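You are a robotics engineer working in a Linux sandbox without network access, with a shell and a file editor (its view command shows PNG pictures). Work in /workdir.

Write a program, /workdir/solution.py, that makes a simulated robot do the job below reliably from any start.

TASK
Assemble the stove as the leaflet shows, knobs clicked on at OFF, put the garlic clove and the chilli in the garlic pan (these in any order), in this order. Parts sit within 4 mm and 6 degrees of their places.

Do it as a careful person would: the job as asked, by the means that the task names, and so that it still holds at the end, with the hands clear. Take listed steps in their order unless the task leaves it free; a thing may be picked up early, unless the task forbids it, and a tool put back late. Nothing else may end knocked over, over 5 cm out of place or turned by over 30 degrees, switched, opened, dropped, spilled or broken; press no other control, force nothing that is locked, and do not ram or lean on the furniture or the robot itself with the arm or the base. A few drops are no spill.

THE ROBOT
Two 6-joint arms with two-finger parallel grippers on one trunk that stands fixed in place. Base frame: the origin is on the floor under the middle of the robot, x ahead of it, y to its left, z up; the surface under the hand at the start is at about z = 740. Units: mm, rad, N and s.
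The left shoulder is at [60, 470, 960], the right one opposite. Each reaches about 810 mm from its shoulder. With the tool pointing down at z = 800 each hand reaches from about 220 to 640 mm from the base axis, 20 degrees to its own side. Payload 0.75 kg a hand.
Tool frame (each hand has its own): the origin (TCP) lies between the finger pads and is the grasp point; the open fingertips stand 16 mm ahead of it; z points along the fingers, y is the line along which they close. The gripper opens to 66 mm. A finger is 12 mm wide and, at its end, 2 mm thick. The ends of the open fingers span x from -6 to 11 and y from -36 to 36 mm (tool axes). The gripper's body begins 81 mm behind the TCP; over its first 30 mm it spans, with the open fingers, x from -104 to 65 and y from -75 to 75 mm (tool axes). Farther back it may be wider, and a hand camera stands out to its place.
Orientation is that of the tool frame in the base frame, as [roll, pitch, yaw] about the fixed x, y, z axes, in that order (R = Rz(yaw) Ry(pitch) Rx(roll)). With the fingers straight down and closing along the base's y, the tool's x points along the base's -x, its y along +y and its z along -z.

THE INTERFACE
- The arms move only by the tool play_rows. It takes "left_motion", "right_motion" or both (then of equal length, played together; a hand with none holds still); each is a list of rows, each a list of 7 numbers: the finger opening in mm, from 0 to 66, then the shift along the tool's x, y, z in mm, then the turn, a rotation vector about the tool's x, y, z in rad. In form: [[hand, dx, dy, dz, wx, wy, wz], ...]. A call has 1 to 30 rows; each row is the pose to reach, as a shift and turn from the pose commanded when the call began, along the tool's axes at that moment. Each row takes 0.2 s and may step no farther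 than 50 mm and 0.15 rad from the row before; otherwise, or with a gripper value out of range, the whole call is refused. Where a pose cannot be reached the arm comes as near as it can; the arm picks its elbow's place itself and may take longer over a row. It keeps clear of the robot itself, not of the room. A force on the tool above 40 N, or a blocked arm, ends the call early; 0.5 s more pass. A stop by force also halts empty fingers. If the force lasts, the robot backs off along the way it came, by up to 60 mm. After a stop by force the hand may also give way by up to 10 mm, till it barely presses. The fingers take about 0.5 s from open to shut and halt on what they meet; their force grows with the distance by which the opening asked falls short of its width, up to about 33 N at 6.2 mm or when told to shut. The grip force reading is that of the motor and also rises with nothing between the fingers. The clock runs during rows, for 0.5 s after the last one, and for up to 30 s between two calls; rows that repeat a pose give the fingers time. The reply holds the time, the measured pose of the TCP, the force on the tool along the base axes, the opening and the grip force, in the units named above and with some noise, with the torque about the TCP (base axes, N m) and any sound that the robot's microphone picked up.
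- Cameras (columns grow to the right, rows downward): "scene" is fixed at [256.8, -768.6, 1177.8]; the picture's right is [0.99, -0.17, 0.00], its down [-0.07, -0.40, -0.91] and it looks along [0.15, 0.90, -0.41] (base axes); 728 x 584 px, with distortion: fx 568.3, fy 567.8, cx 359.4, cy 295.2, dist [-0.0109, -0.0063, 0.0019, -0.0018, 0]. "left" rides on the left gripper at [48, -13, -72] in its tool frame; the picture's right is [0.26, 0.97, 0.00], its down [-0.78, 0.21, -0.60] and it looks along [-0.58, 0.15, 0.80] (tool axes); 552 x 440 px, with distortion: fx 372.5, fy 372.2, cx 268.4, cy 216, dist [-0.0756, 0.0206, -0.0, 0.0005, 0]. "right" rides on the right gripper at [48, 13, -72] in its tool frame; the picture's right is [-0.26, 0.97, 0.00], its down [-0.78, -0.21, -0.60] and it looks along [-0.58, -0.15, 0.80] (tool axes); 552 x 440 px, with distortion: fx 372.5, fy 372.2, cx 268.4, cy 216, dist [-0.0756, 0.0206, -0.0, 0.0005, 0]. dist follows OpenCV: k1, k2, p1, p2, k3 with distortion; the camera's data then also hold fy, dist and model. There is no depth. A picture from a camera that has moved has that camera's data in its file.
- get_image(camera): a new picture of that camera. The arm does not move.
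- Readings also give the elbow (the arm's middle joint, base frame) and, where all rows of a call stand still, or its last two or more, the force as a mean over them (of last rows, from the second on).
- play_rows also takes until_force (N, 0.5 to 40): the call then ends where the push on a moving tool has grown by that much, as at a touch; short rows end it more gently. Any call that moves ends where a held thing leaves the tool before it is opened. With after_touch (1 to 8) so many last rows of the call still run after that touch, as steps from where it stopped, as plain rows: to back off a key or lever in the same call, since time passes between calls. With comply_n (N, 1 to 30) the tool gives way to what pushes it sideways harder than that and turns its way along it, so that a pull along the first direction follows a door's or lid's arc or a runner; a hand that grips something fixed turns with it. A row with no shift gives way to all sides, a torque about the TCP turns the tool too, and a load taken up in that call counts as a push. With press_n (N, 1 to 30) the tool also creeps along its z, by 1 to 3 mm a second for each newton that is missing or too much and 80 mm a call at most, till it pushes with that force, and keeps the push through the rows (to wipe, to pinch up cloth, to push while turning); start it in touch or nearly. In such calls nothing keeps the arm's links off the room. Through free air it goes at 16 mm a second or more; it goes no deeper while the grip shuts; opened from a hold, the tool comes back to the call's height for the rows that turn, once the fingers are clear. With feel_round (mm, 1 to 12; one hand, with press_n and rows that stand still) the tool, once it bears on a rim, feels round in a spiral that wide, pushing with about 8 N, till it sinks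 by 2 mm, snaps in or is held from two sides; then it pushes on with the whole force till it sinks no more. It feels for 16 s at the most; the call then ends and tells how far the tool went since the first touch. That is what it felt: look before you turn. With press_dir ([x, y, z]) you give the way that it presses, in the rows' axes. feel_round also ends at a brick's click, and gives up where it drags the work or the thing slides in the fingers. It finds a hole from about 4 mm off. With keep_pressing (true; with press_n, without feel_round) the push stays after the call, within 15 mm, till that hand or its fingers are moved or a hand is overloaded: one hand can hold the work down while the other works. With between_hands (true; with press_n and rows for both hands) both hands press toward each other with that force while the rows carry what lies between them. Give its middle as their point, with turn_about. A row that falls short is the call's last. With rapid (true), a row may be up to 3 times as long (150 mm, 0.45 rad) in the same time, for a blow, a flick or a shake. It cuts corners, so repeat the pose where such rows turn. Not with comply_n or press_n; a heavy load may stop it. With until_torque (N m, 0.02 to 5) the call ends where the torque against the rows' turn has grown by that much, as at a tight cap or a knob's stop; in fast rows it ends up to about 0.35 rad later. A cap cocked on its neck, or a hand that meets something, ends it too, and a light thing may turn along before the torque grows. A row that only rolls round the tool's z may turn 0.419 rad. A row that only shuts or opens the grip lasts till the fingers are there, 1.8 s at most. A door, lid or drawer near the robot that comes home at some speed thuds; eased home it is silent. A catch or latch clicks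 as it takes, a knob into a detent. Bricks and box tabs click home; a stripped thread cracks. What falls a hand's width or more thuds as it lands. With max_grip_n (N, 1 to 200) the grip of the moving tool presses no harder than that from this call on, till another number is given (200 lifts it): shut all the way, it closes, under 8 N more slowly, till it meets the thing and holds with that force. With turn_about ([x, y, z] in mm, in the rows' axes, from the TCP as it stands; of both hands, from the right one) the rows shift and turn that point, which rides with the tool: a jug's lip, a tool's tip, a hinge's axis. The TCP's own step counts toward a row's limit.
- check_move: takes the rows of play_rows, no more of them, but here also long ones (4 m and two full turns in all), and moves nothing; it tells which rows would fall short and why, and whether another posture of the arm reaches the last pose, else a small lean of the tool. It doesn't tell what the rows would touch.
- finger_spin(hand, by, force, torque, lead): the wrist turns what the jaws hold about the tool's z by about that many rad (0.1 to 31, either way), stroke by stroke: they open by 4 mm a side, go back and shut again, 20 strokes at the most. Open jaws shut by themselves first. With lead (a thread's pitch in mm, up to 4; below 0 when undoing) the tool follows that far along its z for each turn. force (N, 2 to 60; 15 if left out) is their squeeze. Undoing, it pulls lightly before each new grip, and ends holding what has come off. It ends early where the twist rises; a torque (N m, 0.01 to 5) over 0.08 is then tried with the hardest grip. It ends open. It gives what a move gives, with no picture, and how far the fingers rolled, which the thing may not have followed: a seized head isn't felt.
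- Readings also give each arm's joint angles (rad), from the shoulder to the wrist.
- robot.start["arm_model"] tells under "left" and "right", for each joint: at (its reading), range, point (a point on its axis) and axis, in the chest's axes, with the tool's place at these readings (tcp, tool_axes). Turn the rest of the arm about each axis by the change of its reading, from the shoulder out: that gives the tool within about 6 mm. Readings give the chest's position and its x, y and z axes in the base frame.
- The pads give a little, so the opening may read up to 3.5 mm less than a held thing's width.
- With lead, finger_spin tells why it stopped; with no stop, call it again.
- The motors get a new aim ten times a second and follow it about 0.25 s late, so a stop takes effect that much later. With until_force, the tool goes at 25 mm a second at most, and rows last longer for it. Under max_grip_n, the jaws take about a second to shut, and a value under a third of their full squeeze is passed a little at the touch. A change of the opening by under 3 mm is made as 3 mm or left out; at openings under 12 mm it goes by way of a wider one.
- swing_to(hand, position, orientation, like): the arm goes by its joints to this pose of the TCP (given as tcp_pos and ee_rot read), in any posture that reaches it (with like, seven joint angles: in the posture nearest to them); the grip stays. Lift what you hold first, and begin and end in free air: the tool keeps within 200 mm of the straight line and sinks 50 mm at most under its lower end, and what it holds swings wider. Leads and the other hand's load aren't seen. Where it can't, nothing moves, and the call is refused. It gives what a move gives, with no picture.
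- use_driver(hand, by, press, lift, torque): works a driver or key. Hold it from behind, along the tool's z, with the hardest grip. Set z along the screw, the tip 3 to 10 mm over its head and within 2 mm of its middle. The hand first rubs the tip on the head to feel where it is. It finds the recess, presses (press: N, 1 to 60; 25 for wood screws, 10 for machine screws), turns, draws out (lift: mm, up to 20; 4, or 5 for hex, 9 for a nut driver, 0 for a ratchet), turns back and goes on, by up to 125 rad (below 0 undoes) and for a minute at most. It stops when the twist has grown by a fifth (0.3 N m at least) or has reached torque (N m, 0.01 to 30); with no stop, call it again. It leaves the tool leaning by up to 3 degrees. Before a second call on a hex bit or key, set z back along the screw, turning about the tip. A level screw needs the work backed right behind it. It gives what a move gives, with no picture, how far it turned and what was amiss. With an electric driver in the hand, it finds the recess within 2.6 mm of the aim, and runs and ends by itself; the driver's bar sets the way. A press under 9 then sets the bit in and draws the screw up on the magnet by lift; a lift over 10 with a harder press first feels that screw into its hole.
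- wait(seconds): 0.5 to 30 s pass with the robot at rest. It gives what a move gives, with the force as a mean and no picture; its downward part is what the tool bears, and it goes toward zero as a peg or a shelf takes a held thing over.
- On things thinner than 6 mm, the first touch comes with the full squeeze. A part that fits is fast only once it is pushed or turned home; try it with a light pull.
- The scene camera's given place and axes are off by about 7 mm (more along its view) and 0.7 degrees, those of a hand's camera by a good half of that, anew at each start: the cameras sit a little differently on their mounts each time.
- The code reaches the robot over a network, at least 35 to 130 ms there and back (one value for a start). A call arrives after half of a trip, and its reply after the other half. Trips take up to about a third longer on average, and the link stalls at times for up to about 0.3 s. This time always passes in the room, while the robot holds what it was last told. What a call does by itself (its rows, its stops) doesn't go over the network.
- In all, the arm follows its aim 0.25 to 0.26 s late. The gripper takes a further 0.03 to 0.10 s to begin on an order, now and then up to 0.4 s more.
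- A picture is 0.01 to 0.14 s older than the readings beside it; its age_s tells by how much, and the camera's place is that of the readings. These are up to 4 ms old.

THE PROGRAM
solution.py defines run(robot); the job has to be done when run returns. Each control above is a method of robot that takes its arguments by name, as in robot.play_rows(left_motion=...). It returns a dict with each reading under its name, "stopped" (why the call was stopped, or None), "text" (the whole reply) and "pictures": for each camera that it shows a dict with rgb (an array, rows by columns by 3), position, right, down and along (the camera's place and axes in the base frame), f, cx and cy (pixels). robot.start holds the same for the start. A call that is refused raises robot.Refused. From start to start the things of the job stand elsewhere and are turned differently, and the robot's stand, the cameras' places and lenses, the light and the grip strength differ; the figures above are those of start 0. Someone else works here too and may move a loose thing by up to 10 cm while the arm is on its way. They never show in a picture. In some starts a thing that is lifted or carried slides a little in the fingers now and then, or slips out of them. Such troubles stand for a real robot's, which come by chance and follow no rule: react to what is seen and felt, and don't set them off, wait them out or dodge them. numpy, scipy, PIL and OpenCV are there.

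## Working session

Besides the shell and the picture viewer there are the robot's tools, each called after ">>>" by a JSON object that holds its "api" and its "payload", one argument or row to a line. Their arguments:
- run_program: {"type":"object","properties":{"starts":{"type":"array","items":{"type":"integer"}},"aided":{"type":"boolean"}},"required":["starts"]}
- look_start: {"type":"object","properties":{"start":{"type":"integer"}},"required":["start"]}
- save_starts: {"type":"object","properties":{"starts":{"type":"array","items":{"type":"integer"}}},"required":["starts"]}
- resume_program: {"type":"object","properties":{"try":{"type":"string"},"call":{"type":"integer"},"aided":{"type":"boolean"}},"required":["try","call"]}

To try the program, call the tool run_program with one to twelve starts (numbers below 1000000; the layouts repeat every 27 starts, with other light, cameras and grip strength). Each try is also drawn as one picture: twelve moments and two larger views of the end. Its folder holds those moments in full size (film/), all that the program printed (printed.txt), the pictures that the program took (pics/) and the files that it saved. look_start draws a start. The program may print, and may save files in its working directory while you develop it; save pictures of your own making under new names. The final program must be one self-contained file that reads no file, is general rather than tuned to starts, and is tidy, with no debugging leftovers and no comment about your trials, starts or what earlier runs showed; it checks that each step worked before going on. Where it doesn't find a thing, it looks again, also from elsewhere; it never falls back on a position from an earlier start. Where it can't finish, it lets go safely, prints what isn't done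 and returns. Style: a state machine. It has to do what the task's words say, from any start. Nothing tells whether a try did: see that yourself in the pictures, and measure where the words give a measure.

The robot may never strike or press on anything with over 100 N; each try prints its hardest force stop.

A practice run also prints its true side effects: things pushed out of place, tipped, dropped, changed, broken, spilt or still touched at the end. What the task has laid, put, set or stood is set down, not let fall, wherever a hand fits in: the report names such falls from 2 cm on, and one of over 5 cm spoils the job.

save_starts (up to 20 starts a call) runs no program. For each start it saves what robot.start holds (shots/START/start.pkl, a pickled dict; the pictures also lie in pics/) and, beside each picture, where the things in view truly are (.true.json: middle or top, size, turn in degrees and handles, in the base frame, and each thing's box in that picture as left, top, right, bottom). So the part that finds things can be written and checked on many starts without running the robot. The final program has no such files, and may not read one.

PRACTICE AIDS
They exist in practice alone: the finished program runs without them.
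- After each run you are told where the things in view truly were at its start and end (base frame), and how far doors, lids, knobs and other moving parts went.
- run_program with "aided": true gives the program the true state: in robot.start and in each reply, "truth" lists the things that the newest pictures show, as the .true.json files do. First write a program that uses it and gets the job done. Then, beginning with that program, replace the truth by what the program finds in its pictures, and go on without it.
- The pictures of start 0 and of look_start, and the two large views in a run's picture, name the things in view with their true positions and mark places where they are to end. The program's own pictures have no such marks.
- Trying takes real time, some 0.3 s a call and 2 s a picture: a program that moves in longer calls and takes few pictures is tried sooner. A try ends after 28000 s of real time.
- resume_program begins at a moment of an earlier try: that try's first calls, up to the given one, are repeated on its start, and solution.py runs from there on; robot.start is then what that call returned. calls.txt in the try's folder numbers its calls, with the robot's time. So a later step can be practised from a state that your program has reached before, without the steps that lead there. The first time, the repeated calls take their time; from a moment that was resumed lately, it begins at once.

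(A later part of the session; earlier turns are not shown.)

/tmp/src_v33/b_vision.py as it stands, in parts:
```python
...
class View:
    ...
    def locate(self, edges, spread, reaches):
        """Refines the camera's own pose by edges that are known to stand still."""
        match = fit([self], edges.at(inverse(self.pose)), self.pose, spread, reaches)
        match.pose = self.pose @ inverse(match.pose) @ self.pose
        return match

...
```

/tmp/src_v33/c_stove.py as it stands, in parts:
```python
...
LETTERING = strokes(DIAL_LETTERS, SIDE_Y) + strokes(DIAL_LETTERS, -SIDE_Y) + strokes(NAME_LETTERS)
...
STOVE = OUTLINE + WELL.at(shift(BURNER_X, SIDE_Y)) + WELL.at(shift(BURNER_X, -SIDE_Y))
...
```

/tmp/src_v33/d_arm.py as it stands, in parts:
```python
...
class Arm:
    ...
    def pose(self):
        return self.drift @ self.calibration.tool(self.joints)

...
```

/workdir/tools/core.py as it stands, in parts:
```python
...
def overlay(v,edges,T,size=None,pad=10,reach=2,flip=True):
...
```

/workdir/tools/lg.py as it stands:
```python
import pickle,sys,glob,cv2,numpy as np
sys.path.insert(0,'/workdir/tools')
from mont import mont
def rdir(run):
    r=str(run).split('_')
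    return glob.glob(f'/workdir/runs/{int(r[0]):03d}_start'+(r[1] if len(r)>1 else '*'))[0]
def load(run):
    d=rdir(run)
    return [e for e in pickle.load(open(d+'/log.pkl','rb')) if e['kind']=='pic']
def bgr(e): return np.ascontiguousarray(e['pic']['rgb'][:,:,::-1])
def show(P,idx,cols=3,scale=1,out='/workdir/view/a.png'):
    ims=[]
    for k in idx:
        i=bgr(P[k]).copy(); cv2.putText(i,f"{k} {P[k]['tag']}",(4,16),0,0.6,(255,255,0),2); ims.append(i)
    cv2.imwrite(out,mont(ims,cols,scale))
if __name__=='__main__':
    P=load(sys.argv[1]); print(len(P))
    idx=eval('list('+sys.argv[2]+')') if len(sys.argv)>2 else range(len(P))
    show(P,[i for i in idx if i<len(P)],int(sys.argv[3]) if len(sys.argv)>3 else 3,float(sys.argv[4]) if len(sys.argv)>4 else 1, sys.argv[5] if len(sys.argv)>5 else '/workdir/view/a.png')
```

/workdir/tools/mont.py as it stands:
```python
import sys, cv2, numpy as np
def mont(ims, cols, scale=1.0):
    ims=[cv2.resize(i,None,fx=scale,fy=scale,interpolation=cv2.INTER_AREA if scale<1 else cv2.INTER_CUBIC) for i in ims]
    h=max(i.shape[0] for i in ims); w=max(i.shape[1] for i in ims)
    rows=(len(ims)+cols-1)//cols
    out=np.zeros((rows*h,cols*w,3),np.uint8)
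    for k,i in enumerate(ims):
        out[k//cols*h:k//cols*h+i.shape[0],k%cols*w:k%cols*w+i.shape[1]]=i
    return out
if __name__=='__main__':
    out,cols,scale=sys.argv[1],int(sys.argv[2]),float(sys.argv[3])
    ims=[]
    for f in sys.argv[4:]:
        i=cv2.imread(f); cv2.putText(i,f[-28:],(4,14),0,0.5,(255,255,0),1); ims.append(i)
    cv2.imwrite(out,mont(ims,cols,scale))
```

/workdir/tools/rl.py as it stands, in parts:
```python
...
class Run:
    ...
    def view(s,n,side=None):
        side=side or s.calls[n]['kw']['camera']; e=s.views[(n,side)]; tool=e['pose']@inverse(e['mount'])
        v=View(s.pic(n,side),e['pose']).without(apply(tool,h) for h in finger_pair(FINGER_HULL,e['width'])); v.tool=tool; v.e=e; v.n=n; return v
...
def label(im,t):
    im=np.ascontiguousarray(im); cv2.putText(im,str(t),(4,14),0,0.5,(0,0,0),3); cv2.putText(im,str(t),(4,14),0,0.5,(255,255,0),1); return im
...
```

```bash
cd /workdir; cat src/b_vision.py src/d_arm.py
```

```text
# ---------------------------------------------------------------- edge models and their fit to pictures

ANY, LIGHT, DARK, WARM, COLD = 0, 1, -1, 2, -2
FAINT, GLARE = 0.02, 233
WARMTH = np.array([1, -0.35, -0.65], np.float32)


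class Edges:
    """Points on a thing's edges, in its own frame.

    Each has a direction, a kind (the side to its left as seen from above is LIGHT, DARK, WARM, COLD or
    ANY) and the normal of a face that has to be turned to the camera for it to show. A point with a girth lies on the
    axis of a round rod and shows that far to its left.
    """

    def __init__(self, points, directions, kinds, faces=(0, 0, 1), girths=0.0):
        self.points = np.asarray(points, float)
        self.directions, self.faces = (np.broadcast_to(np.asarray(each, float), self.points.shape)
                                       for each in (directions, faces))
        self.kinds, self.girths = (np.broadcast_to(each, len(self.points)) for each in (kinds, girths))

    def __add__(self, other):
        return joined([self, other])

    def __getitem__(self, chosen):
        return Edges(*(array[chosen] for array in self.arrays()))

    def arrays(self):
        return self.points, self.directions, self.kinds, self.faces, self.girths

    def at(self, pose):
        axes = pose[:3, :3].T
        return Edges(apply(pose, self.points), self.directions @ axes, self.kinds, self.faces @ axes, self.girths)

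    def seen_from(self, eye):
        left = unit(np.cross(self.directions, self.points - eye))
        return Edges(self.points + self.girths[:, None] * left, self.directions, self.kinds, self.faces)


class Figure(Edges):
    """The outline of a body of convex pieces, each given by its corners, from whichever side it is seen.

    The body is of this kind; details are further edges on its faces.
    """

    COUNT = 72

    def __init__(self, pieces, kind, *details):
        self.pieces, self.kind, self.details = pieces, kind, details
        super().__init__(*self.seen_from(np.array([0, 0, 300.0])).arrays())

    def seen_from(self, eye):
        axes = np.linalg.svd([eye])[2]
        across = np.array([axes[1], np.cross(unit(eye), axes[1])]).T

        def flat(points):
            return (points @ across / (1 - points @ eye / (eye @ eye))[:, None]).astype(np.float32)

        hulls = [piece[cv2.convexHull(flat(piece), returnPoints=False)[:, 0]] for piece in self.pieces]
        lines = []
        for hull in hulls:
            ends = np.r_[hull, hull[:1]]
            lengths = np.r_[0, np.linalg.norm(np.diff(flat(ends), axis=0), axis=1).cumsum()]
            places = np.arange(0, lengths[-1], 1.5)
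            points = np.stack([np.interp(places, lengths, axis) for axis in ends.T], 1)
            ways = unit(np.diff(ends, axis=0))[np.searchsorted(lengths, places, "right") - 1]
            others = [flat(other) for other in hulls if other is not hull]
            outside = [all(cv2.pointPolygonTest(other, point, True) < 0.3 for other in others)
                       for point in flat(points).tolist()]
            lines.append(Edges(points, ways, self.kind, eye)[np.array(outside)])
        outline = joined(lines)
        return joined([outline[np.linspace(0, len(outline.points) - 1, self.COUNT).astype(int)], *self.details])


def joined(pieces):
    return Edges(*map(np.concatenate, zip(*(piece.arrays() for piece in pieces))))


def path(corners, z=None, kind=ANY, step=4.0, face=(0, 0, 1), closed=False):
    corners = np.array(corners, float)
    if z is not None:
        corners = np.c_[corners, np.full(len(corners), z)]
    if closed:
        corners = np.r_[corners, corners[:1]]
    pieces = []
    for start, end in zip(corners, corners[1:]):
        count = max(1, round(np.linalg.norm(end - start) / step))
        parts = (np.arange(count)[:, None] + 0.5) / count
        pieces.append(Edges(start + (end - start) * parts, unit(end - start), kind, face))
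    return joined(pieces)


def rod(start, end, radius, kind=ANY, step=4.0):
    """Both outlines of a round rod that is of this kind."""
    axis = path([start, end], step=step)
    return joined(Edges(axis.points, axis.directions, -side * kind, girths=side * radius) for side in (1, -1))


def rounded(corners, z, kind, step=2.5):
    """The outline of a body with a rounded edge; corners are (x, y, rounding), counter-clockwise."""
    line = path(corners, step=step, closed=True)
    along = unit(line.directions * [1, 1, 0])
    roundings = line.points[:, 2]
    core = line.points * [1, 1, 0] + [0, 0, z] + np.cross([0, 0, 1], along) * roundings[:, None]
    return Edges(core, along, kind, girths=-roundings)


def ring(radius, z, kind=ANY, outward=0.0, up=1.0, count=48):
    """A level circle, inside to the left; outward and up give the face that it belongs to."""
    angles = np.arange(count) * 2 * np.pi / count
    radial = np.c_[np.cos(angles), np.sin(angles), np.zeros(count)]
    return Edges(radial * radius + [0, 0, z], np.cross([0, 0, 1], radial), kind, radial * outward + [0, 0, up])


def rounded_ring(radius, z, rounding, kind, count):
    core = ring(radius - rounding, z, count=count)
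    return Edges(core.points, core.directions, kind, girths=-rounding)


class Match:
    """A fitted pose with its information matrix; for each view and edge point, whether the point faces the
    camera, whether it is in view, and the strength of the edge that lies where it should."""

    def __init__(self, pose, information, facing, visible, strengths):
        self.pose, self.information = pose, information
        self.facing, self.visible, self.strengths = facing, visible, strengths
        self.seen, self.found = self.shares(slice(None), FAINT)

    def shares(self, points, contrast):
        """The share of these points that is in view, and the share of that which shows with this contrast."""
        visible = self.visible[:, points].sum()
        found = np.minimum(self.strengths[:, points] / contrast, 1).sum()
        return visible / max(self.facing[:, points].sum(), 1), found / max(visible, 1)


class View:
    """One picture and the pose of the camera that took it."""

    def __init__(self, picture, pose):
        self.pose = pose
        self.light = cv2.GaussianBlur(picture["rgb"].astype(np.float32) ** 2, (0, 0), 0.8)
        self.rgb = np.sqrt(self.light)
        self.tones = np.log(self.rgb + 25)
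        self.lens = np.array([[picture["f"], 0, picture["cx"]], [0, picture["fy"], picture["cy"]], [0, 0, 1]])
        self.distortion = np.array(picture["dist"], float)
        self.clear = np.zeros(self.rgb.shape[:2], np.float32)
        self.clear[2:-2, 2:-2] = 1

    def project(self, points):
        local = apply(inverse(self.pose), points)
        depth = np.maximum(local[..., 2], 1.0)
        x, y = local[..., 0] / depth, local[..., 1] / depth
        k1, k2, p1, p2 = self.distortion[:4]
        square = np.minimum(x * x + y * y, 1.6)
        gain = 1 + k1 * square + k2 * square * square
        bent = np.stack([x * gain + 2 * p1 * x * y + p2 * (square + 2 * x * x),
                         y * gain + p1 * (square + 2 * y * y) + 2 * p2 * x * y], -1)
        pixels = np.clip(bent * np.diag(self.lens)[:2] + self.lens[:2, 2], -9999, 9999)
        return np.where(local[..., 2:] > 1, pixels, -9999)

    @staticmethod
    def sample(image, pixels):
        grid = pixels.astype(np.float32).reshape(len(pixels), -1, 2)
        values = cv2.remap(image, grid, None, cv2.INTER_LINEAR, borderMode=cv2.BORDER_REPLICATE)
        return values.reshape(pixels.shape[:-1] + image.shape[2:])

    def shows(self, points):
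        return self.sample(self.clear, self.project(points)) > 0.99

    def off_hue(self, pixels, hue):
        """Which pixels show ratios of red to green and to blue beyond these bounds; glare may pale a colour."""
        colours = self.sample(self.rgb, pixels) + 8
        ratios, glare = colours[..., :1] / colours[..., 1:], colours[..., 1:2] > GLARE
        return ((ratios < hue[0]) & ~glare | (ratios > hue[1])).any(-1) & (self.sample(self.clear, pixels) > 0.99)

    def without(self, hulls, margin=4):
        """This view with the parts left out that lie behind these sets of points."""
        view = copy.copy(self)
        view.clear = self.clear.copy()
        for points in hulls:
            points = points[apply(inverse(self.pose), points)[:, 2] > 5]
            if len(points) >= 3:
                outline = cv2.convexHull(self.project(points).round().astype(np.int32))
                cv2.fillConvexPoly(view.clear, outline, 0)
                cv2.polylines(view.clear, [outline], True, 0, 2 * margin)
        return view

    def facing(self, edges):
        return (unit(self.pose[:3, 3] - edges.points) * unit(edges.faces)).sum(1) > 0.1

    def trace(self, edges, reach):
        """Seeks each edge point across its direction: pixels, normals, which are in view, strengths."""
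        pixels = self.project(edges.points)
        along = unit(self.project(edges.points + 0.5 * edges.directions) - pixels)
        normals = np.c_[along[:, 1], -along[:, 0]]
        steps = np.arange(-reach - 1, reach + 1.1, 0.5)
        line = pixels[:, None] + normals[:, None] * steps[:, None]
        profile = sum(self.sample(self.light, line + aside * along[:, None]) for aside in (-1.2, 0, 1.2)) / 3
        level = cv2.dilate(profile, np.ones((1, 13)))[:, 1:-1]
        slope = (profile[:, 2:] - profile[:, :-2]) / (2 * level + 50 * np.sqrt(level) + 100)
        warmth = np.log(np.sqrt(profile) + 25) @ WARMTH
        kinds = edges.kinds[:, None]
        signed = np.sign(kinds) * np.where(np.abs(kinds) == WARM, warmth[:, 2:] - warmth[:, :-2], slope.mean(2))
        strength = np.where(kinds == ANY, np.sqrt((slope ** 2).mean(2)), signed)
        steps, clear = steps[1:-1], self.sample(self.clear, line[:, 1:-1]) > 0.99
        peaks = np.zeros(strength.shape, bool)
        peaks[:, 1:-1] = (strength[:, 1:-1] >= strength[:, 2:]) & (strength[:, 1:-1] > strength[:, :-2])
        merit = np.where(peaks & clear & (strength > FAINT),
                         np.sqrt(np.abs(strength)) * np.exp(-0.5 * (steps / reach) ** 2), 0)
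        rows, best = np.arange(len(pixels)), np.clip(merit.argmax(1), 1, len(steps) - 2)
        before, top, after = (strength[rows, best + k] for k in (-1, 0, 1))
        bend = np.minimum(before - 2 * top + after, -1e-9)
        offsets = steps[best] + np.clip(0.25 * (before - after) / bend, -0.5, 0.5)
        seen = self.facing(edges) & clear[:, len(steps) // 2]
        return pixels + normals * offsets[:, None], normals, seen, top * seen * (merit[rows, best] > 0)

    def locate(self, edges, spread, reaches):
        """Refines the camera's own pose by edges that are known to stand still."""
        match = fit([self], edges.at(inverse(self.pose)), self.pose, spread, reaches)
        match.pose = self.pose @ inverse(match.pose) @ self.pose
        return match

    def plan(self, centre, z, radius, cell):
        """Pixels of a level square as seen from above; rows run along x and columns along y."""
        steps = np.arange(-round(radius / cell), round(radius / cell) + 1) * cell
        return self.project(np.stack(np.broadcast_arrays(centre[0] + steps[:, None], centre[1] + steps, z), -1))

    def edge_fields(self, centre, z, radius, cell):
        """For such a square: where it is in view, its edges by doubled angle, its steps of light and of warmth."""
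        pixels = self.plan(centre, z, radius, cell)
        clear = cv2.erode((self.sample(self.clear, pixels) > 0.99).astype(np.float32), np.ones((3, 3)))
        tones = cv2.GaussianBlur(self.sample(self.tones, pixels), (0, 0), 0.7)
        dx, dy = np.gradient(tones, axis=(0, 1))
        gain = clear / ((dx * dx + dy * dy).mean(2) + 0.03 ** 2)
        fields = [(dx * dx - dy * dy).mean(2) * gain, (2 * dx * dy).mean(2) * gain]
        fields += [slope.mean(2) * np.sqrt(gain) for slope in (dx, dy)]
        dx, dy = dx @ WARMTH, dy @ WARMTH
        fields += [slope * clear / np.sqrt(dx * dx + dy * dy + 0.03 ** 2) for slope in (dx, dy)]
        return [clear] + [cv2.GaussianBlur(field, (0, 0), 0.7) for field in fields]

    def search(self, edges, centre, radius, stances, cell, count=6, share=0.7, hue=None):
        """The likeliest poses, within radius of centre, of a thing that lies in one of the stances at that height."""
        patterns = []
        for stance in stances:
            pattern = edges.seen_from(apply(inverse(stance), self.pose[:3, 3] - centre)).at(stance)
            patterns.append(pattern[(unit(pattern.faces)[:, 2] > 0.3) & (np.abs(pattern.directions[:, 2]) < 0.7)])
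        points = joined(patterns).points
        if not len(points):
            return []
        border = int(np.linalg.norm(points[:, :2], axis=1).max() / cell) + 2
        half = max(1, round(radius / cell))
        size = 2 * half + 1
        fields = {level: self.edge_fields(centre, centre[2] + 2 * level, (half + border) * cell, cell)
                  for level in set(np.round(points[:, 2] / 2))}
        scores = np.zeros((len(stances), size, size), np.float32)
        for score, pattern in zip(scores, patterns):
            seen = np.zeros_like(score)
            corners = np.round(pattern.points[:, :2] / cell).astype(int) + border
            for (row, column), (ny, nx, _), kind, level in zip(corners, unit(pattern.directions * [1, -1, 0]).tolist(),
                                                                pattern.kinds, np.round(pattern.points[:, 2] / 2)):
                clear, cosine, sine, light_x, light_y, warm_x, warm_y = (
                    field[row:row + size, column:column + size] for field in fields[level])
                if kind == ANY:
                    score += (nx * nx - ny * ny) * cosine + 2 * nx * ny * sine
                else:
                    along_x, along_y = (warm_x, warm_y) if abs(kind) == WARM else (light_x, light_y)
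                    score += float(np.sign(kind)) * (nx * along_x + ny * along_y)
                seen += clear
            score /= np.maximum(seen, share * len(corners) + 1e-3)
        if hue:
            wrong = self.off_hue(self.plan(centre, centre[2] + points[:, 2].mean(), half * cell, cell), hue)
            scores *= cv2.blur(wrong.astype(np.float32), (5, 5)) < 0.7
        poses, apart, crowd = [], max(2, border // 4), np.zeros((size, size))
        for _ in range(count):
            k, row, column = np.unravel_index(scores.argmax(), scores.shape)
            if scores[k, row, column] < 0.15:
                break
            poses.append(moved(stances[k], np.add(centre, [(row - half) * cell, (column - half) * cell, 0])))
            alike = np.linalg.norm((np.array(stances) - stances[k])[:, :3, :3], axis=(1, 2)) < 0.7
            rows, columns = (slice(max(0, middle - apart), middle + apart + 1) for middle in (row, column))
            crowd[rows, columns] += 1
            scores[alike, rows, columns] = scores[:, crowd > 4] = 0
        return poses


def fit(views, edges, pose, spread, reaches, start=(0,) * 6):
    """Refines a thing's pose; spread is how far it may be off, as three shifts and three turns of its own.

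    A seventh unknown is by how many pixels light and warm patches look wider than they are.
    """
    prior = np.diag(1 / np.square(np.r_[spread, reaches[-1] / 2]))
    change, sides = np.r_[start, 0.0], np.sign(edges.kinds)
    for reach in reaches:
        now = pose @ from_vector(change[:6])
        shown = [edges.seen_from(apply(inverse(now), view.pose[:3, 3])) for view in views]
        traces = [view.trace(each.at(now), reach) for view, each in zip(views, shown)]
        pixels, normals, seen, strengths = map(np.array, zip(*traces))

        def misses(vector):
            there = pose @ from_vector(vector[:6])
            places = np.array([view.project(apply(there, each.points)) for view, each in zip(views, shown)])
            return (((places - pixels) * normals).sum(2) + vector[6] * sides).ravel()

        miss = misses(change)
        slopes = np.stack([(misses(change + 1e-4 * axis) - miss) / 1e-4 for axis in np.eye(7)], 1)
        for scale in (reach, reach / 2, reach / 3, reach / 3):
            weights = (strengths.ravel() > 0) / (1 + (miss / scale) ** 2) ** 2 / (0.4 + reach / 4) ** 2
            information = slopes.T @ (slopes * weights[:, None])
            change = change - np.linalg.solve(information + prior, slopes.T @ (weights * miss) + prior @ change)
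            miss = misses(change)
    pose = pose @ from_vector(change[:6])
    facing = np.array([view.facing(each.at(pose)) for view, each in zip(views, shown)])
    information = information[:6, :6] - np.outer(information[6, :6], information[6, :6]) / (information + prior)[6, 6]
    return Match(pose, information, facing | seen, seen, strengths * (np.abs(miss) < 0.6 * reach).reshape(seen.shape))


# ---------------------------------------------------------------- one arm: its calibration, moves and camera

class Calibration:
    """Where an arm's tool and camera truly are for given joint readings, in the stove's frame."""

    SPREAD = np.r_[0.01, 0.03, 0.03, 0.06, 0.06, 0.06,            # offsets of the joints
                   1e-6, 0.001, 0.001, 0.005, 0.005, 1e-6,        # their give under load
                   30, 30, 4, 0.004, 0.004, 0.1,                  # the arm's foot
                   3.5, 2.5, 4, 0.005, 0.005, 0.005]              # the camera's mount
    GIVE = np.r_[0, 0.0003, 0, -0.005, -0.005, 0]
    JITTER = np.r_[0.3, 0.3, 0.3, 0.002, 0.002, 0.002]
    FINGER_JITTER = np.r_[0.7, 0.3, 0.3, 0.0007, 0.0007, 0.0007]

    def __init__(self, side):
        self.side, self.mirror = side, 1 if side == "right" else -1
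        self.origin = np.eye(4)
        self.finger_match = None
        self.adopt(np.zeros(len(self.SPREAD)))

    def start_from(self, origin):
        self.origin = origin
        self.adopt(self.errors)

    def adopt(self, errors):
        self.errors = errors
        self.offsets, give, foot, mount = errors.reshape(4, 6)
        self.give = self.GIVE + give
        pivot = shift(*shoulder(self.mirror))
        self.foot = self.origin @ pivot @ from_vector(foot) @ inverse(pivot)
        self.mount = MOUNTS[self.side] @ from_vector(mount)

    def tool(self, joints):
        return self.foot @ forward(self.mirror, joints + self.offsets + self.give * loads(joints))

    def joints(self, tool):
        true = backward(self.mirror, inverse(self.foot) @ tool)
        return true - self.offsets - self.give * loads(true - self.offsets)

    def solve(self, sightings):
        """Fits all errors to the fingers as seen and to (joints, match) pairs that locate the camera."""
        def weight(match, floor):
            spread = np.linalg.inv(match.information / 4 + 1e-6 * np.eye(6)) + np.diag(floor ** 2)
            return np.linalg.cholesky(np.linalg.inv(spread)).T

        weights = [weight(match, self.JITTER) for _, match in sightings]
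        finger_weight = weight(self.finger_match, self.FINGER_JITTER)

        def misses(scaled):
            self.adopt(scaled * self.SPREAD)
            rows = [scaled, finger_weight @ to_vector(inverse(self.finger_match.pose) @ self.mount)]
            for (joints, match), weights_here in zip(sightings, weights):
                miss = weights_here @ to_vector(inverse(match.pose) @ self.tool(joints) @ self.mount)
                rows.append(miss / (1 + miss @ miss / 25) ** 0.4)
            return np.concatenate(rows)

        self.adopt(least_squares(misses, self.errors / self.SPREAD, method="lm").x * self.SPREAD)


class Arm:
    """Moves the tool through true poses, allowing for the sag and the friction of the joints."""

    SAG = np.array([0, 2.3, 3.0, 0, 10, 0]) * 1e-3

    def __init__(self, robot, side):
        self.robot, self.side = robot, side
        self.calibration = Calibration(side)
        self.mirror = self.calibration.mirror
        self.drift = np.eye(4)
        self.extra_sag, self.empty_sag = np.zeros(6), np.zeros(6)
        self.friction = np.array([4, 11, 10, 3, 3, 4]) * 1e-3
        self.opening, self.heard = OPEN, ""
        self.read(robot.start)
        self.command, self.in_step = self.joints - self.sag(self.joints), False

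    def read(self, reply):
        pose = shift(*reply[self.side + "_tcp_pos"])
        pose[:3, :3] = Rotation.from_euler("xyz", reply[self.side + "_ee_rot"]).as_matrix()
        self.joints = backward(self.mirror, pose)
        self.width = reply[self.side + "_gripper_width"]
        self.heard += "".join(line for line in reply.get("text", "").splitlines() if "heard" in line)
        self.reply = reply

    @property
    def pose(self):
        return self.drift @ self.calibration.tool(self.joints)

    @property
    def shoulder(self):
        return apply(self.calibration.foot, shoulder(self.mirror))

    def joints_for(self, pose):
        return self.calibration.joints(inverse(self.drift) @ pose)

    def joints_near(self, pose, joints):
        """The posture within the limits that comes nearest to the pose on the way from these joint angles."""
        return np.clip(joints + wrap(self.joints_for(pose) - joints), JOINT_LOW - 0.03, JOINT_HIGH + 0.03)

    def reaches(self, pose):
        return within_limits(self.joints_for(pose))

    def sag(self, joints):
        return self.SAG * loads(joints) + self.extra_sag

    def play(self, commands, **options):
        """Plays joint commands as rows; tells whether all of them were played."""
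        steps, last = [], self.command
        for command in commands:
            step = to_vector(inverse(forward(self.mirror, last)) @ forward(self.mirror, command))
            count = int(max(np.linalg.norm(step[:3]) / 42, np.linalg.norm(step[3:]) / 0.13)) + 1
            steps += list(np.linspace(last, command, count + 1)[1:])
            last = command
        for first in range(0, len(steps), 30):
            chunk = steps[first:first + 30]
            origin = inverse(forward(self.mirror, self.command))
            rows = [[self.opening] + to_vector(origin @ forward(self.mirror, step)).tolist() for step in chunk]
            self.read(self.robot.play_rows(**{self.side + "_motion": rows}, **options))
            self.command = chunk[-1]
            cut_short = self.reply["stopped"] or "out of reach" in self.reply["text"]
            if cut_short or "press_n" in options:
                self.command, self.in_step = self.joints - self.sag(self.joints), False
                return not cut_short
        return True

    def synchronise(self):
        """Makes the commanded pose known again, by a swing to where the arm already is."""
        if not self.in_step:
            command = self.joints - self.sag(self.joints)
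            pose = forward(self.mirror, command)
            try:
                self.read(self.robot.swing_to(hand=self.side, position=pose[:3, 3].tolist(),
                                              orientation=Rotation.from_matrix(pose[:3, :3]).as_euler("xyz").tolist()))
            except self.robot.Refused:
                return
            self.command, self.in_step = command, not self.reply["stopped"]

    def follow(self, poses, free=True, **options):
        """One row for each pose; in free air the sag and friction that show at the end are learnt."""
        resting, ways, commands = self.joints, np.zeros(6), []
        for pose in poses:
            joints = self.joints_near(pose, resting)
            moving = np.abs(joints - resting) > 0.0015
            ways, resting = np.where(moving, np.sign(joints - resting), ways), np.where(moving, joints, resting)
            commands.append(resting - self.sag(resting) + ways * self.friction)
        done = self.play(commands + commands[-1:], **options)
        if done and free:
            miss = self.pose[:3, 3] - poses[-1][:3, 3]
            force = self.calibration.foot[:3, :3] @ self.reply[self.side + "_contact_force"]
            if np.linalg.norm(miss) > 6 and force @ unit(miss) > 9:
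                return False
            surprise = np.clip(self.joints - resting, -0.02, 0.02) * np.abs(ways) * self.in_step
            self.extra_sag += 0.4 * surprise
            self.friction = np.clip(self.friction - 0.12 * surprise * ways, 0.001, 0.02)
        return done

    def line(self, start, end, step=30.0):
        change = to_vector(inverse(start) @ end)
        count = int(max(np.linalg.norm(change[:3]) / step, np.linalg.norm(change[3:]) / (step * 0.004))) + 1
        return [blend(start, end, (k + 1) / count) for k in range(count)]

    def move(self, pose, step=30.0, free=True, **options):
        return self.follow(self.line(self.pose, pose, step), free, **options)

    def settle(self, pose, tolerance=0.8, point=(0, 0, TIPS_Z), tries=5):
        """Moves till this point of the tool lies within the tolerance of where the pose has it."""
        for _ in range(tries):
            if np.linalg.norm(apply(self.pose, point) - apply(pose, point)) < tolerance:
                break
            if not self.move(pose, 15.0):
                return False
        return True

    def grip(self, opening, force=200.0):
        """Opens or shuts the fingers with the arm at rest."""
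        if self.opening > 0:
            self.empty_sag = self.extra_sag.copy()
        self.opening, self.extra_sag = float(opening), self.empty_sag.copy()
        return self.play([self.joints - self.sag(self.joints)] * 4, max_grip_n=force)

    def picture(self):
        """A new picture, with the joint readings that belong to it."""
        picture = self.robot.get_image(camera=self.side)["pictures"][self.side]
        tool = given_pose(picture) @ inverse(self.given_mount)
        self.joints = backward(self.mirror, tool)
        return picture

    @property
    def given_mount(self):
        start = self.robot.start
        tool = shift(*start[self.side + "_tcp_pos"])
        tool[:3, :3] = Rotation.from_euler("xyz", start[self.side + "_ee_rot"]).as_matrix()
        return inverse(tool) @ given_pose(start["pictures"][self.side])

    def view(self, picture, joints):
        tool = self.drift @ self.calibration.tool(joints)
        return View(picture, tool @ self.calibration.mount).without(
            apply(tool, hull) for hull in finger_pair(FINGER_HULL, self.width))


def given_pose(picture):
    pose = shift(*picture["position"])
    axes = np.array([picture["right"], picture["down"], picture["along"]]).T
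    pose[:3, :3] = Rotation.from_matrix(axes).as_matrix()
    return pose
```

```bash
cd /workdir/tools; cat core.py | head -60; cat ../dev/trace.py | head -120
```

```text
import glob,pickle,sys
for _f in sorted(glob.glob('/workdir/src/[a-y]_*.py')): exec(compile(open(_f).read(),_f,'exec'))
np.set_printoptions(precision=2, suppress=True, linewidth=200)
sys.path.insert(0,'/workdir/tools')
from mont import mont
def given(pic):
    T=shift(*pic['position']); T[:3,:3]=Rotation.from_matrix(np.array([pic['right'],pic['down'],pic['along']]).T).as_matrix(); return T
def camT(c):
    T=shift(*c.p); T[:3,:3]=c.R; return T
def overlay(v,edges,T,size=None,pad=10,reach=2,flip=True):
    E=edges.at(T).seen_from(v.pose[:3,3]); px,n,seen,found=v.trace(E,reach); uv=v.project(E.points); good=(found>0)&(np.linalg.norm(px-uv,axis=1)<1.2)
    im=v.rgb[...,::-1].astype(np.uint8).copy(); im[v.clear<0.5]=im[v.clear<0.5]//2+np.uint8([50,0,0]); lo=np.zeros(2); k=1
    if size and seen.any():
        lo=uv[seen].min(0)-pad; k=size/(uv[seen].max(0)+pad-lo).max()
        im=cv2.warpAffine(im,np.array([[k,0,-lo[0]*k],[0,k,-lo[1]*k]]),(size,size),flags=cv2.INTER_CUBIC)
    for p,g in zip((uv[seen]-lo)*k,good[seen]): cv2.circle(im,tuple(p.round().astype(int).tolist()),1,(0,255,0) if g else (255,0,255),-1)
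    return np.ascontiguousarray(im[::-1,::-1]) if flip else im
def P(T, ref=None):
    p = T[:3, 3] - (ref[:3, 3] if ref is not None else 0); t = np.degrees(T[:2, 2])
    return "(%.1f %.1f %.1f|%.1f %.1f %.0f)" % (*p, *t, np.degrees(wrap(heading(T) - (heading(ref) if ref is not None else 0))))
STOVE_T = []
def true_of(thing):
    out = []
    for t in ROBOT.truth or []:
        if t["name"] == "table stove body" and not STOVE_T: STOVE_T.append(upright(*t["centre"][:2], 0, np.radians(t["yaw"] + 90)))
    for t in ROBOT.truth or []:
        if STOVE_T and t["name"] == ("pan" if thing.kind.name == PAN.name else thing.kind.name):
            p = apply(inverse(STOVE_T[0]), t.get("centre", t.get("top"))); out.append((np.linalg.norm(p - thing.middle()), "T(%.0f %.0f %.0f|%s %.0f)" % (*p, t.get("tilt", ""), t["yaw"] - np.degrees(heading(STOVE_T[0])))))
    return min(out)[1] if out else ""
def wrapm(name, after):
    f = getattr(Job, name)
    def g(self, *a, **k):
        n = ROBOT.n + 1
        try: r = f(self, *a, **k)
        except (Stopped, ROBOT.Refused) as e: note("#%d" % ROBOT.n, name, "EXC", repr(e)[:200]); raise
        except Exception: note(traceback.format_exc()); raise
        after(self, n, r, *a); return r
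    setattr(Job, name, g)
def snap(self, tag, thing=None):
    LOG.append(dict(t="mark", n=ROBOT.n, tag=tag, kind=thing.kind.name if thing else None, guise=thing and [g is thing.kind for g in thing.kind.guises].index(True), pose=thing.pose.copy() if thing else None, held=self.held))
SNAPS = {}
def _plan(self, n, r):
    m = self.move
    if r is State.APPROACH: note("#%d t=%.0f PLAN %s try %d %s cost %.1f tilt %.0f from %s to %s" % (ROBOT.n, ROBOT.clock, self.step.name, self.step.tries, m.arm.side, m.cost, np.degrees(lean(self.step.thing.pose @ m.grasp @ DOWN)), P(self.step.thing.pose), P(m.goal)), "TWIST %.1f" % m.twist if m.twist else "")
    else: note("#%d PLAN ->" % ROBOT.n, r, self.step and self.step.name)
wrapm("plan", _plan)
wrapm("survey", lambda s, n, r: note("SURVEY", [k.name for k in s.missing()], "; ".join("%s %.2f%s %s" % (t.kind.name, t.merit, "" if t.headed else "?", P(t.pose)) for t in s.scene.things)))
wrapm("calibrate", lambda s, n, r: [note("CAL", a.side, a.calibration.errors[:6] * 1e3, a.calibration.errors[18:21], P(inverse(a.calibration.foot))) for a in s.arms])
wrapm("calibrate", lambda s, n, r: LOG.append(dict(t="cal", **{a.side: (a.calibration.origin, a.calibration.errors) for a in s.arms})))
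def _look(s, n, v, *a):
    [e for e in LOG if e["t"] == "view"][-1].update(pose=v.pose); s._d = "d%s" % (s.arm.pose[:3, 3] - s.arm.calibration.tool(s.arm.joints)[:3, 3]); true_of(Thing(BOWL, np.eye(4)))
wrapm("look", _look)
_near = Kind.near
def near(self, view, frame, pose, spread, *a):
    r = _near(self, view, frame, pose, spread, *a); LOG.append(dict(t="near", n=view.n, kind=self.name, guise=[g is self for g in self.guises].index(True), frame=frame, pose=pose, spread=spread, out=r.pose, merit=r.merit)); SNAPS["m"] = r.merit; return r
Kind.near = near
def _track(s, n, r, view, thing, *a):
    note("   #%d track" % ROBOT.n, s._d, "%.2f%s %s was %s" % (r.merit, "" if r.headed else "?", P(r.pose), P(thing.pose, r.pose)) if r else "NONE %.2f " % SNAPS["m"] + P(thing.pose), true_of(thing)); snap(s, "track", r or thing)
wrapm("track", _track)
wrapm("sight_load", lambda s, n, r: (note("   #%d load" % ROBOT.n, s._d, "%.2f" % SNAPS["m"], "" if SNAPS["m"] > SURE else "UNSEEN", "slid", P(s.move.grasp @ s.held), "at", P(s.load().pose), true_of(s.step.thing), "w", s.arm.width), snap(s, "load", s.step.thing)))
wrapm("grasp", lambda s, n, r: note("   #%d grasp" % ROBOT.n, r.name, "w", s.arm.width, s.arm.reply[s.arm.side + "_grasp_force"], P(s.move.grasp @ s.held) if s.held is not None else "MISSED"))
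wrapm("bring", lambda s, n, r, h, *a: note("     #%d bring %.0f:" % (ROBOT.n, h), P(s.arm.pose @ s.resting(), s.move.goal), s.arm.reply[s.arm.side + "_contact_force"]))
wrapm("push", lambda s, n, r, h, *a: note("     #%d push %.0f:" % (ROBOT.n, h), P(s.arm.pose @ s.resting(), s.move.goal), s.arm.reply[s.arm.side + "_contact_force"]))
wrapm("check", lambda s, n, r: note("   CHECK", "done" if s.step.done else "FAILED " + r.name, "%.2f" % s.step.misfit(s.step.thing)))
for _n in ("seek", "recover", "review", "centre", "try_again"): wrapm(_n, lambda s, n, r, _n=_n: note("#%d" % n, _n.upper(), r.name, s.step and s.step.thing and P(s.step.thing.pose)))
def D(t): return "g%d %.2f%s mid(%.0f %.0f %.0f) lean %.0f" % ([g is t.kind for g in t.kind.guises].index(True), t.merit, "" if t.headed else "?", *t.middle(), np.degrees(lean(t.pose)))
wrapm("examine", lambda s, n, r, g: (note("  #%d EXAMINE" % n, D(g), "->", r and D(r), true_of(r or g)), snap(s, "examine", r or g)))
for _n in ("travel",): wrapm(_n, lambda *a: None)
_follow = Arm.follow
def follow(self, poses, free=True, **k):
    r = _follow(self, poses, free, **k); miss = self.pose[:3, 3] - poses[-1][:3, 3]
    force = self.calibration.foot[:3, :3] @ self.reply[self.side + "_contact_force"]
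    LOG.append(dict(t="follow", n=ROBOT.n, free=free, ok=r, miss=miss, force=force))
    if not r: note("  #%d blocked" % ROBOT.n, miss, force)
    return r
Arm.follow = follow
def main(robot):
    job = Job(robot); tweak(job); job.run()
def tweak(job): pass
def run(robot): dev(main, robot)
wrapm("relocate", lambda s, n, r: note("#%d RELOCATE" % n, r, P(inverse(s.arms[0].calibration.origin))))
wrapm("look", lambda s, n, r, *a: None)
GOALS = {"drip bowl": [(35, 130, 805), (35, -130, 805)], "large burner head": [(35, 130, 807)], "small burner head": [(35, -130, 807)], "large burner cap": [(35, 130, 827)], "small burner cap": [(35, -130, 827)],
         "pan support": [(35, 130, 827, 0, 90), (35, -130, 827, 0, 90)], "stove knob": [(-104, 130, 823, 0, 360), (-104, -130, 823, 0, 360)], "stirring spoon": [(0, 0, 816, 0, 360)], "pan": [(35, -130, 848, -35, 360)],
         "garlic clove": [(35, -130, 856)], "chilli": [(35, -130, 856)]}
def judge():
    ROBOT.get_image(camera="scene"); last = {}
    for e in LOG:
        if e["t"] == "call":
            now = {}
            for t in e["o"].get("truth") or []: now.setdefault(t["name"], []).append(t)
            for name, ts in now.items():
                c = lambda t: np.array(t.get("centre", t.get("top")))
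                old = sorted(last.get(name, []), key=lambda o: -min(np.linalg.norm(c(o) - c(t)) for t in ts))
                last[name] = (ts + old)[:max(len(ts), len(GOALS.get(name, [0])))]
    if not last: return
    b = last["table stove body"][0]; S = upright(*b["centre"][:2], 0, np.radians(b["yaw"] + 90)); bad = []; worst = 0
    for name, goals in GOALS.items():
        for g in goals:
            d, t = min(((apply(inverse(S), t.get("centre", t.get("top"))) - g[:3], t) for t in last.get(name, [])), key=lambda a: np.linalg.norm(a[0]), default=(np.ones(3) * 999, {}))
            yaw = wrap(t.get("yaw", 0) - b["yaw"] - g[3], g[4]) if len(g) > 3 else 0
            food = name in ("garlic clove", "chilli"); off = np.linalg.norm(d) if not food else max(np.hypot(*d[:2]) / 14, abs(d[2]) / 2); worst = max(worst, off * (not food))
            if off > 4 or not food and np.hypot(yaw, t.get("tilt") or 0) > 6: bad.append("%s %s yaw %.0f tilt %s" % (name, d.round(), yaw, t.get("tilt")))
    note("JUDGE", "BAD " + "; ".join(bad) if bad else "OK", "worst %.1f" % worst, "stove", apply(inverse(STOVE_T[0]), b["centre"])[:2], "t=%.0f" % ROBOT.clock)
def main(robot):
    job = Job(robot); tweak(job); job.run(); judge()
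```

```bash
cd /workdir/tools; cat > t93.py <<'E'
from rl import *
r=Run(sys.argv[1]); ims=[]
for n in map(int,sys.argv[2:]):
    v=r.view(n)
    near=np.linalg.norm(LETTERING.points-v.pose[:3,3],axis=1)<190
    E=STOVE+LETTERING[near]
    m=v.locate(E,(0.8,0.8,0.6,0.003,0.003,0.003),(6,4,2.5,2)); m2=v.locate(STOVE+LETTERING,(4,4,3,0.02,0.02,0.02),(12,8,6,4,2.5,2))
    print(n,'cam',v.pose[:3,3],'vis',m.visible.sum(),'found %.2f'%m.found,'|',m2.visible.sum(),'%.2f'%m2.found)
    ims.append(label(overlay(v,STOVE+LETTERING,np.eye(4)),n))
while len(ims)%2: ims.append(ims[0]*0)
cv2.imwrite('../view/a.png',np.vstack([np.hstack(ims[k:k+2]) for k in range(0,len(ims),2)]))
E
OMP_NUM_THREADS=1 python t93.py 33_117 248 250 987 989 1008 1096
```

```text
248 cam [ -12.71 -119.36 1002.68] vis 72 found 0.35 | 71 0.44
250 cam [  -2.99 -166.37 1000.84] vis 64 found 0.12 | 63 0.32
987 cam [-111.79 -121.93 1140.88] vis 111 found 0.36 | 193 0.61
989 cam [-147.62 -234.63 1129.94] vis 128 found 0.48 | 196 0.69
1008 cam [-114.97 -119.05 1143.89] vis 113 found 0.43 | 201 0.67
1096 cam [-113.4  -118.52 1143.77] vis 115 found 0.43 | 204 0.67
```

View /workdir/view/a.png

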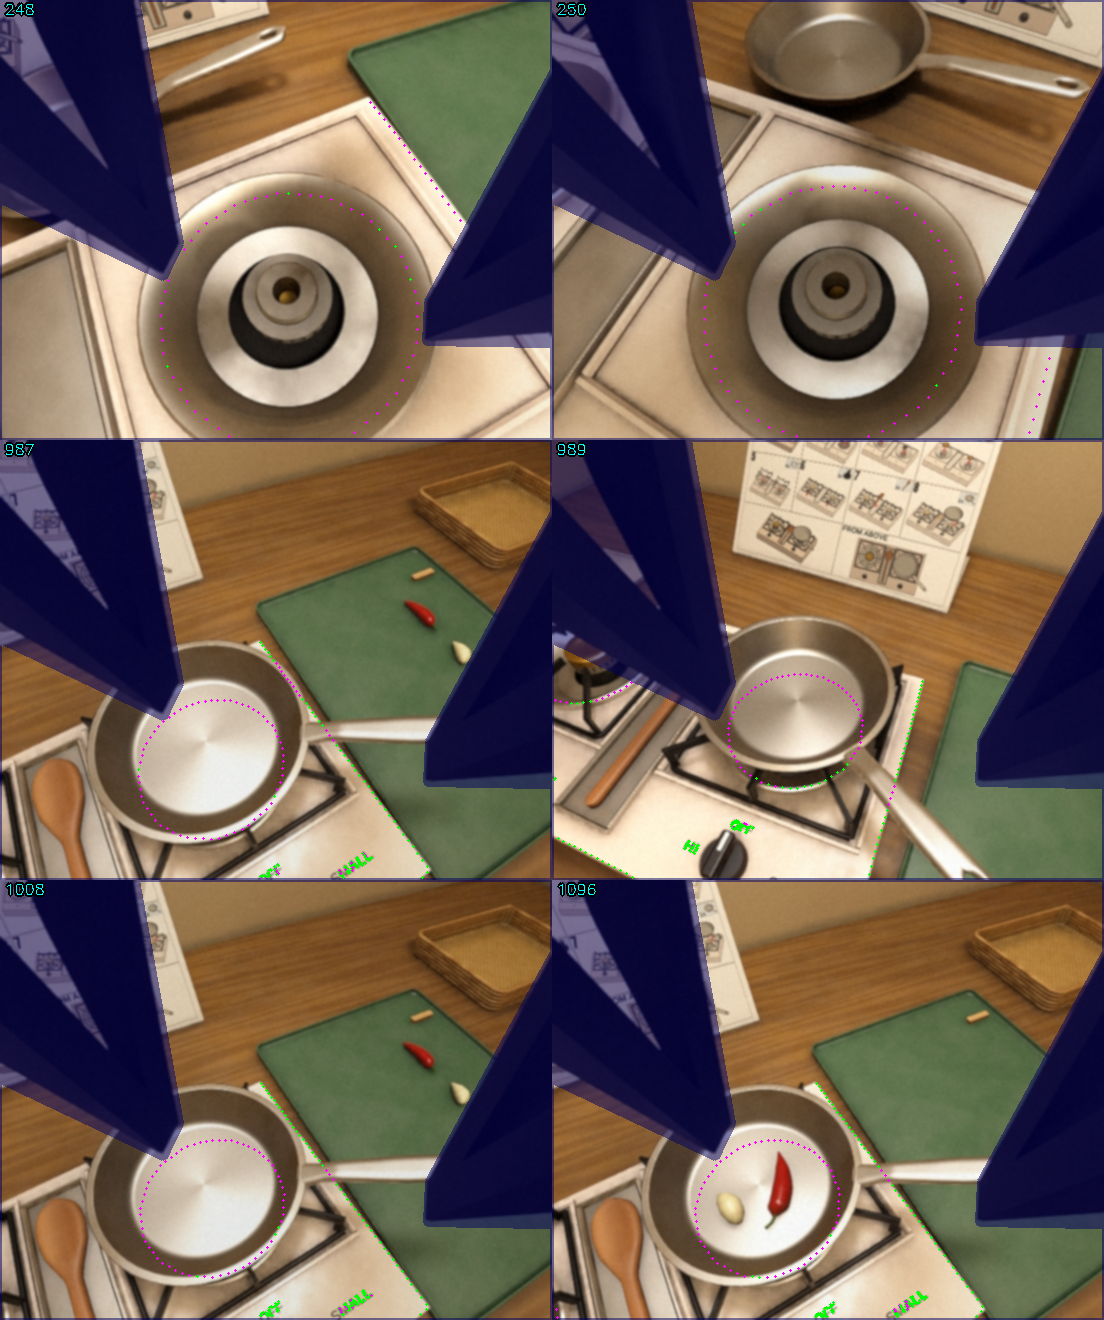

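```bash
cd /workdir/tools; cat t92.py; OMP_NUM_THREADS=1 python t92.py 2>&1 | tail -70
```

```text
"""last measured vs. true offsets of spoon / pan / knob / support"""
from rl import *
import re
for d in sorted(glob.glob('/workdir/runs/02[369]_start*')):
    L=open(d+'/out.txt').read().split('\n'); cur=None; last={}
    for l in L:
        m=re.search(r'PLAN (\w+) .* try',l)
        if m: cur=m.group(1)
        if 'PLAN -> State.REVIEW' in l: cur=None
        if cur==sys.argv[1] and 'track' in l and 'NONE' not in l: last[cur]=re.sub(r'.*\] (\S+ \([^)]*\)) was \([^)]*\)',r'\1',l)
        if cur==sys.argv[1] and 'bring' in l: last['b']=l.strip()
    print(d[-12:],last.get(sys.argv[1]),last.get('b'))
Traceback (most recent call last):
  File "/workdir/tools/t92.py", line 10, in <module>
    if cur==sys.argv[1] and 'track' in l and 'NONE' not in l: last[cur]=re.sub(r'.*\] (\S+ \([^)]*\)) was \([^)]*\)',r'\1',l)
            ~~~~~~~~^^^
IndexError: list index out of range
```

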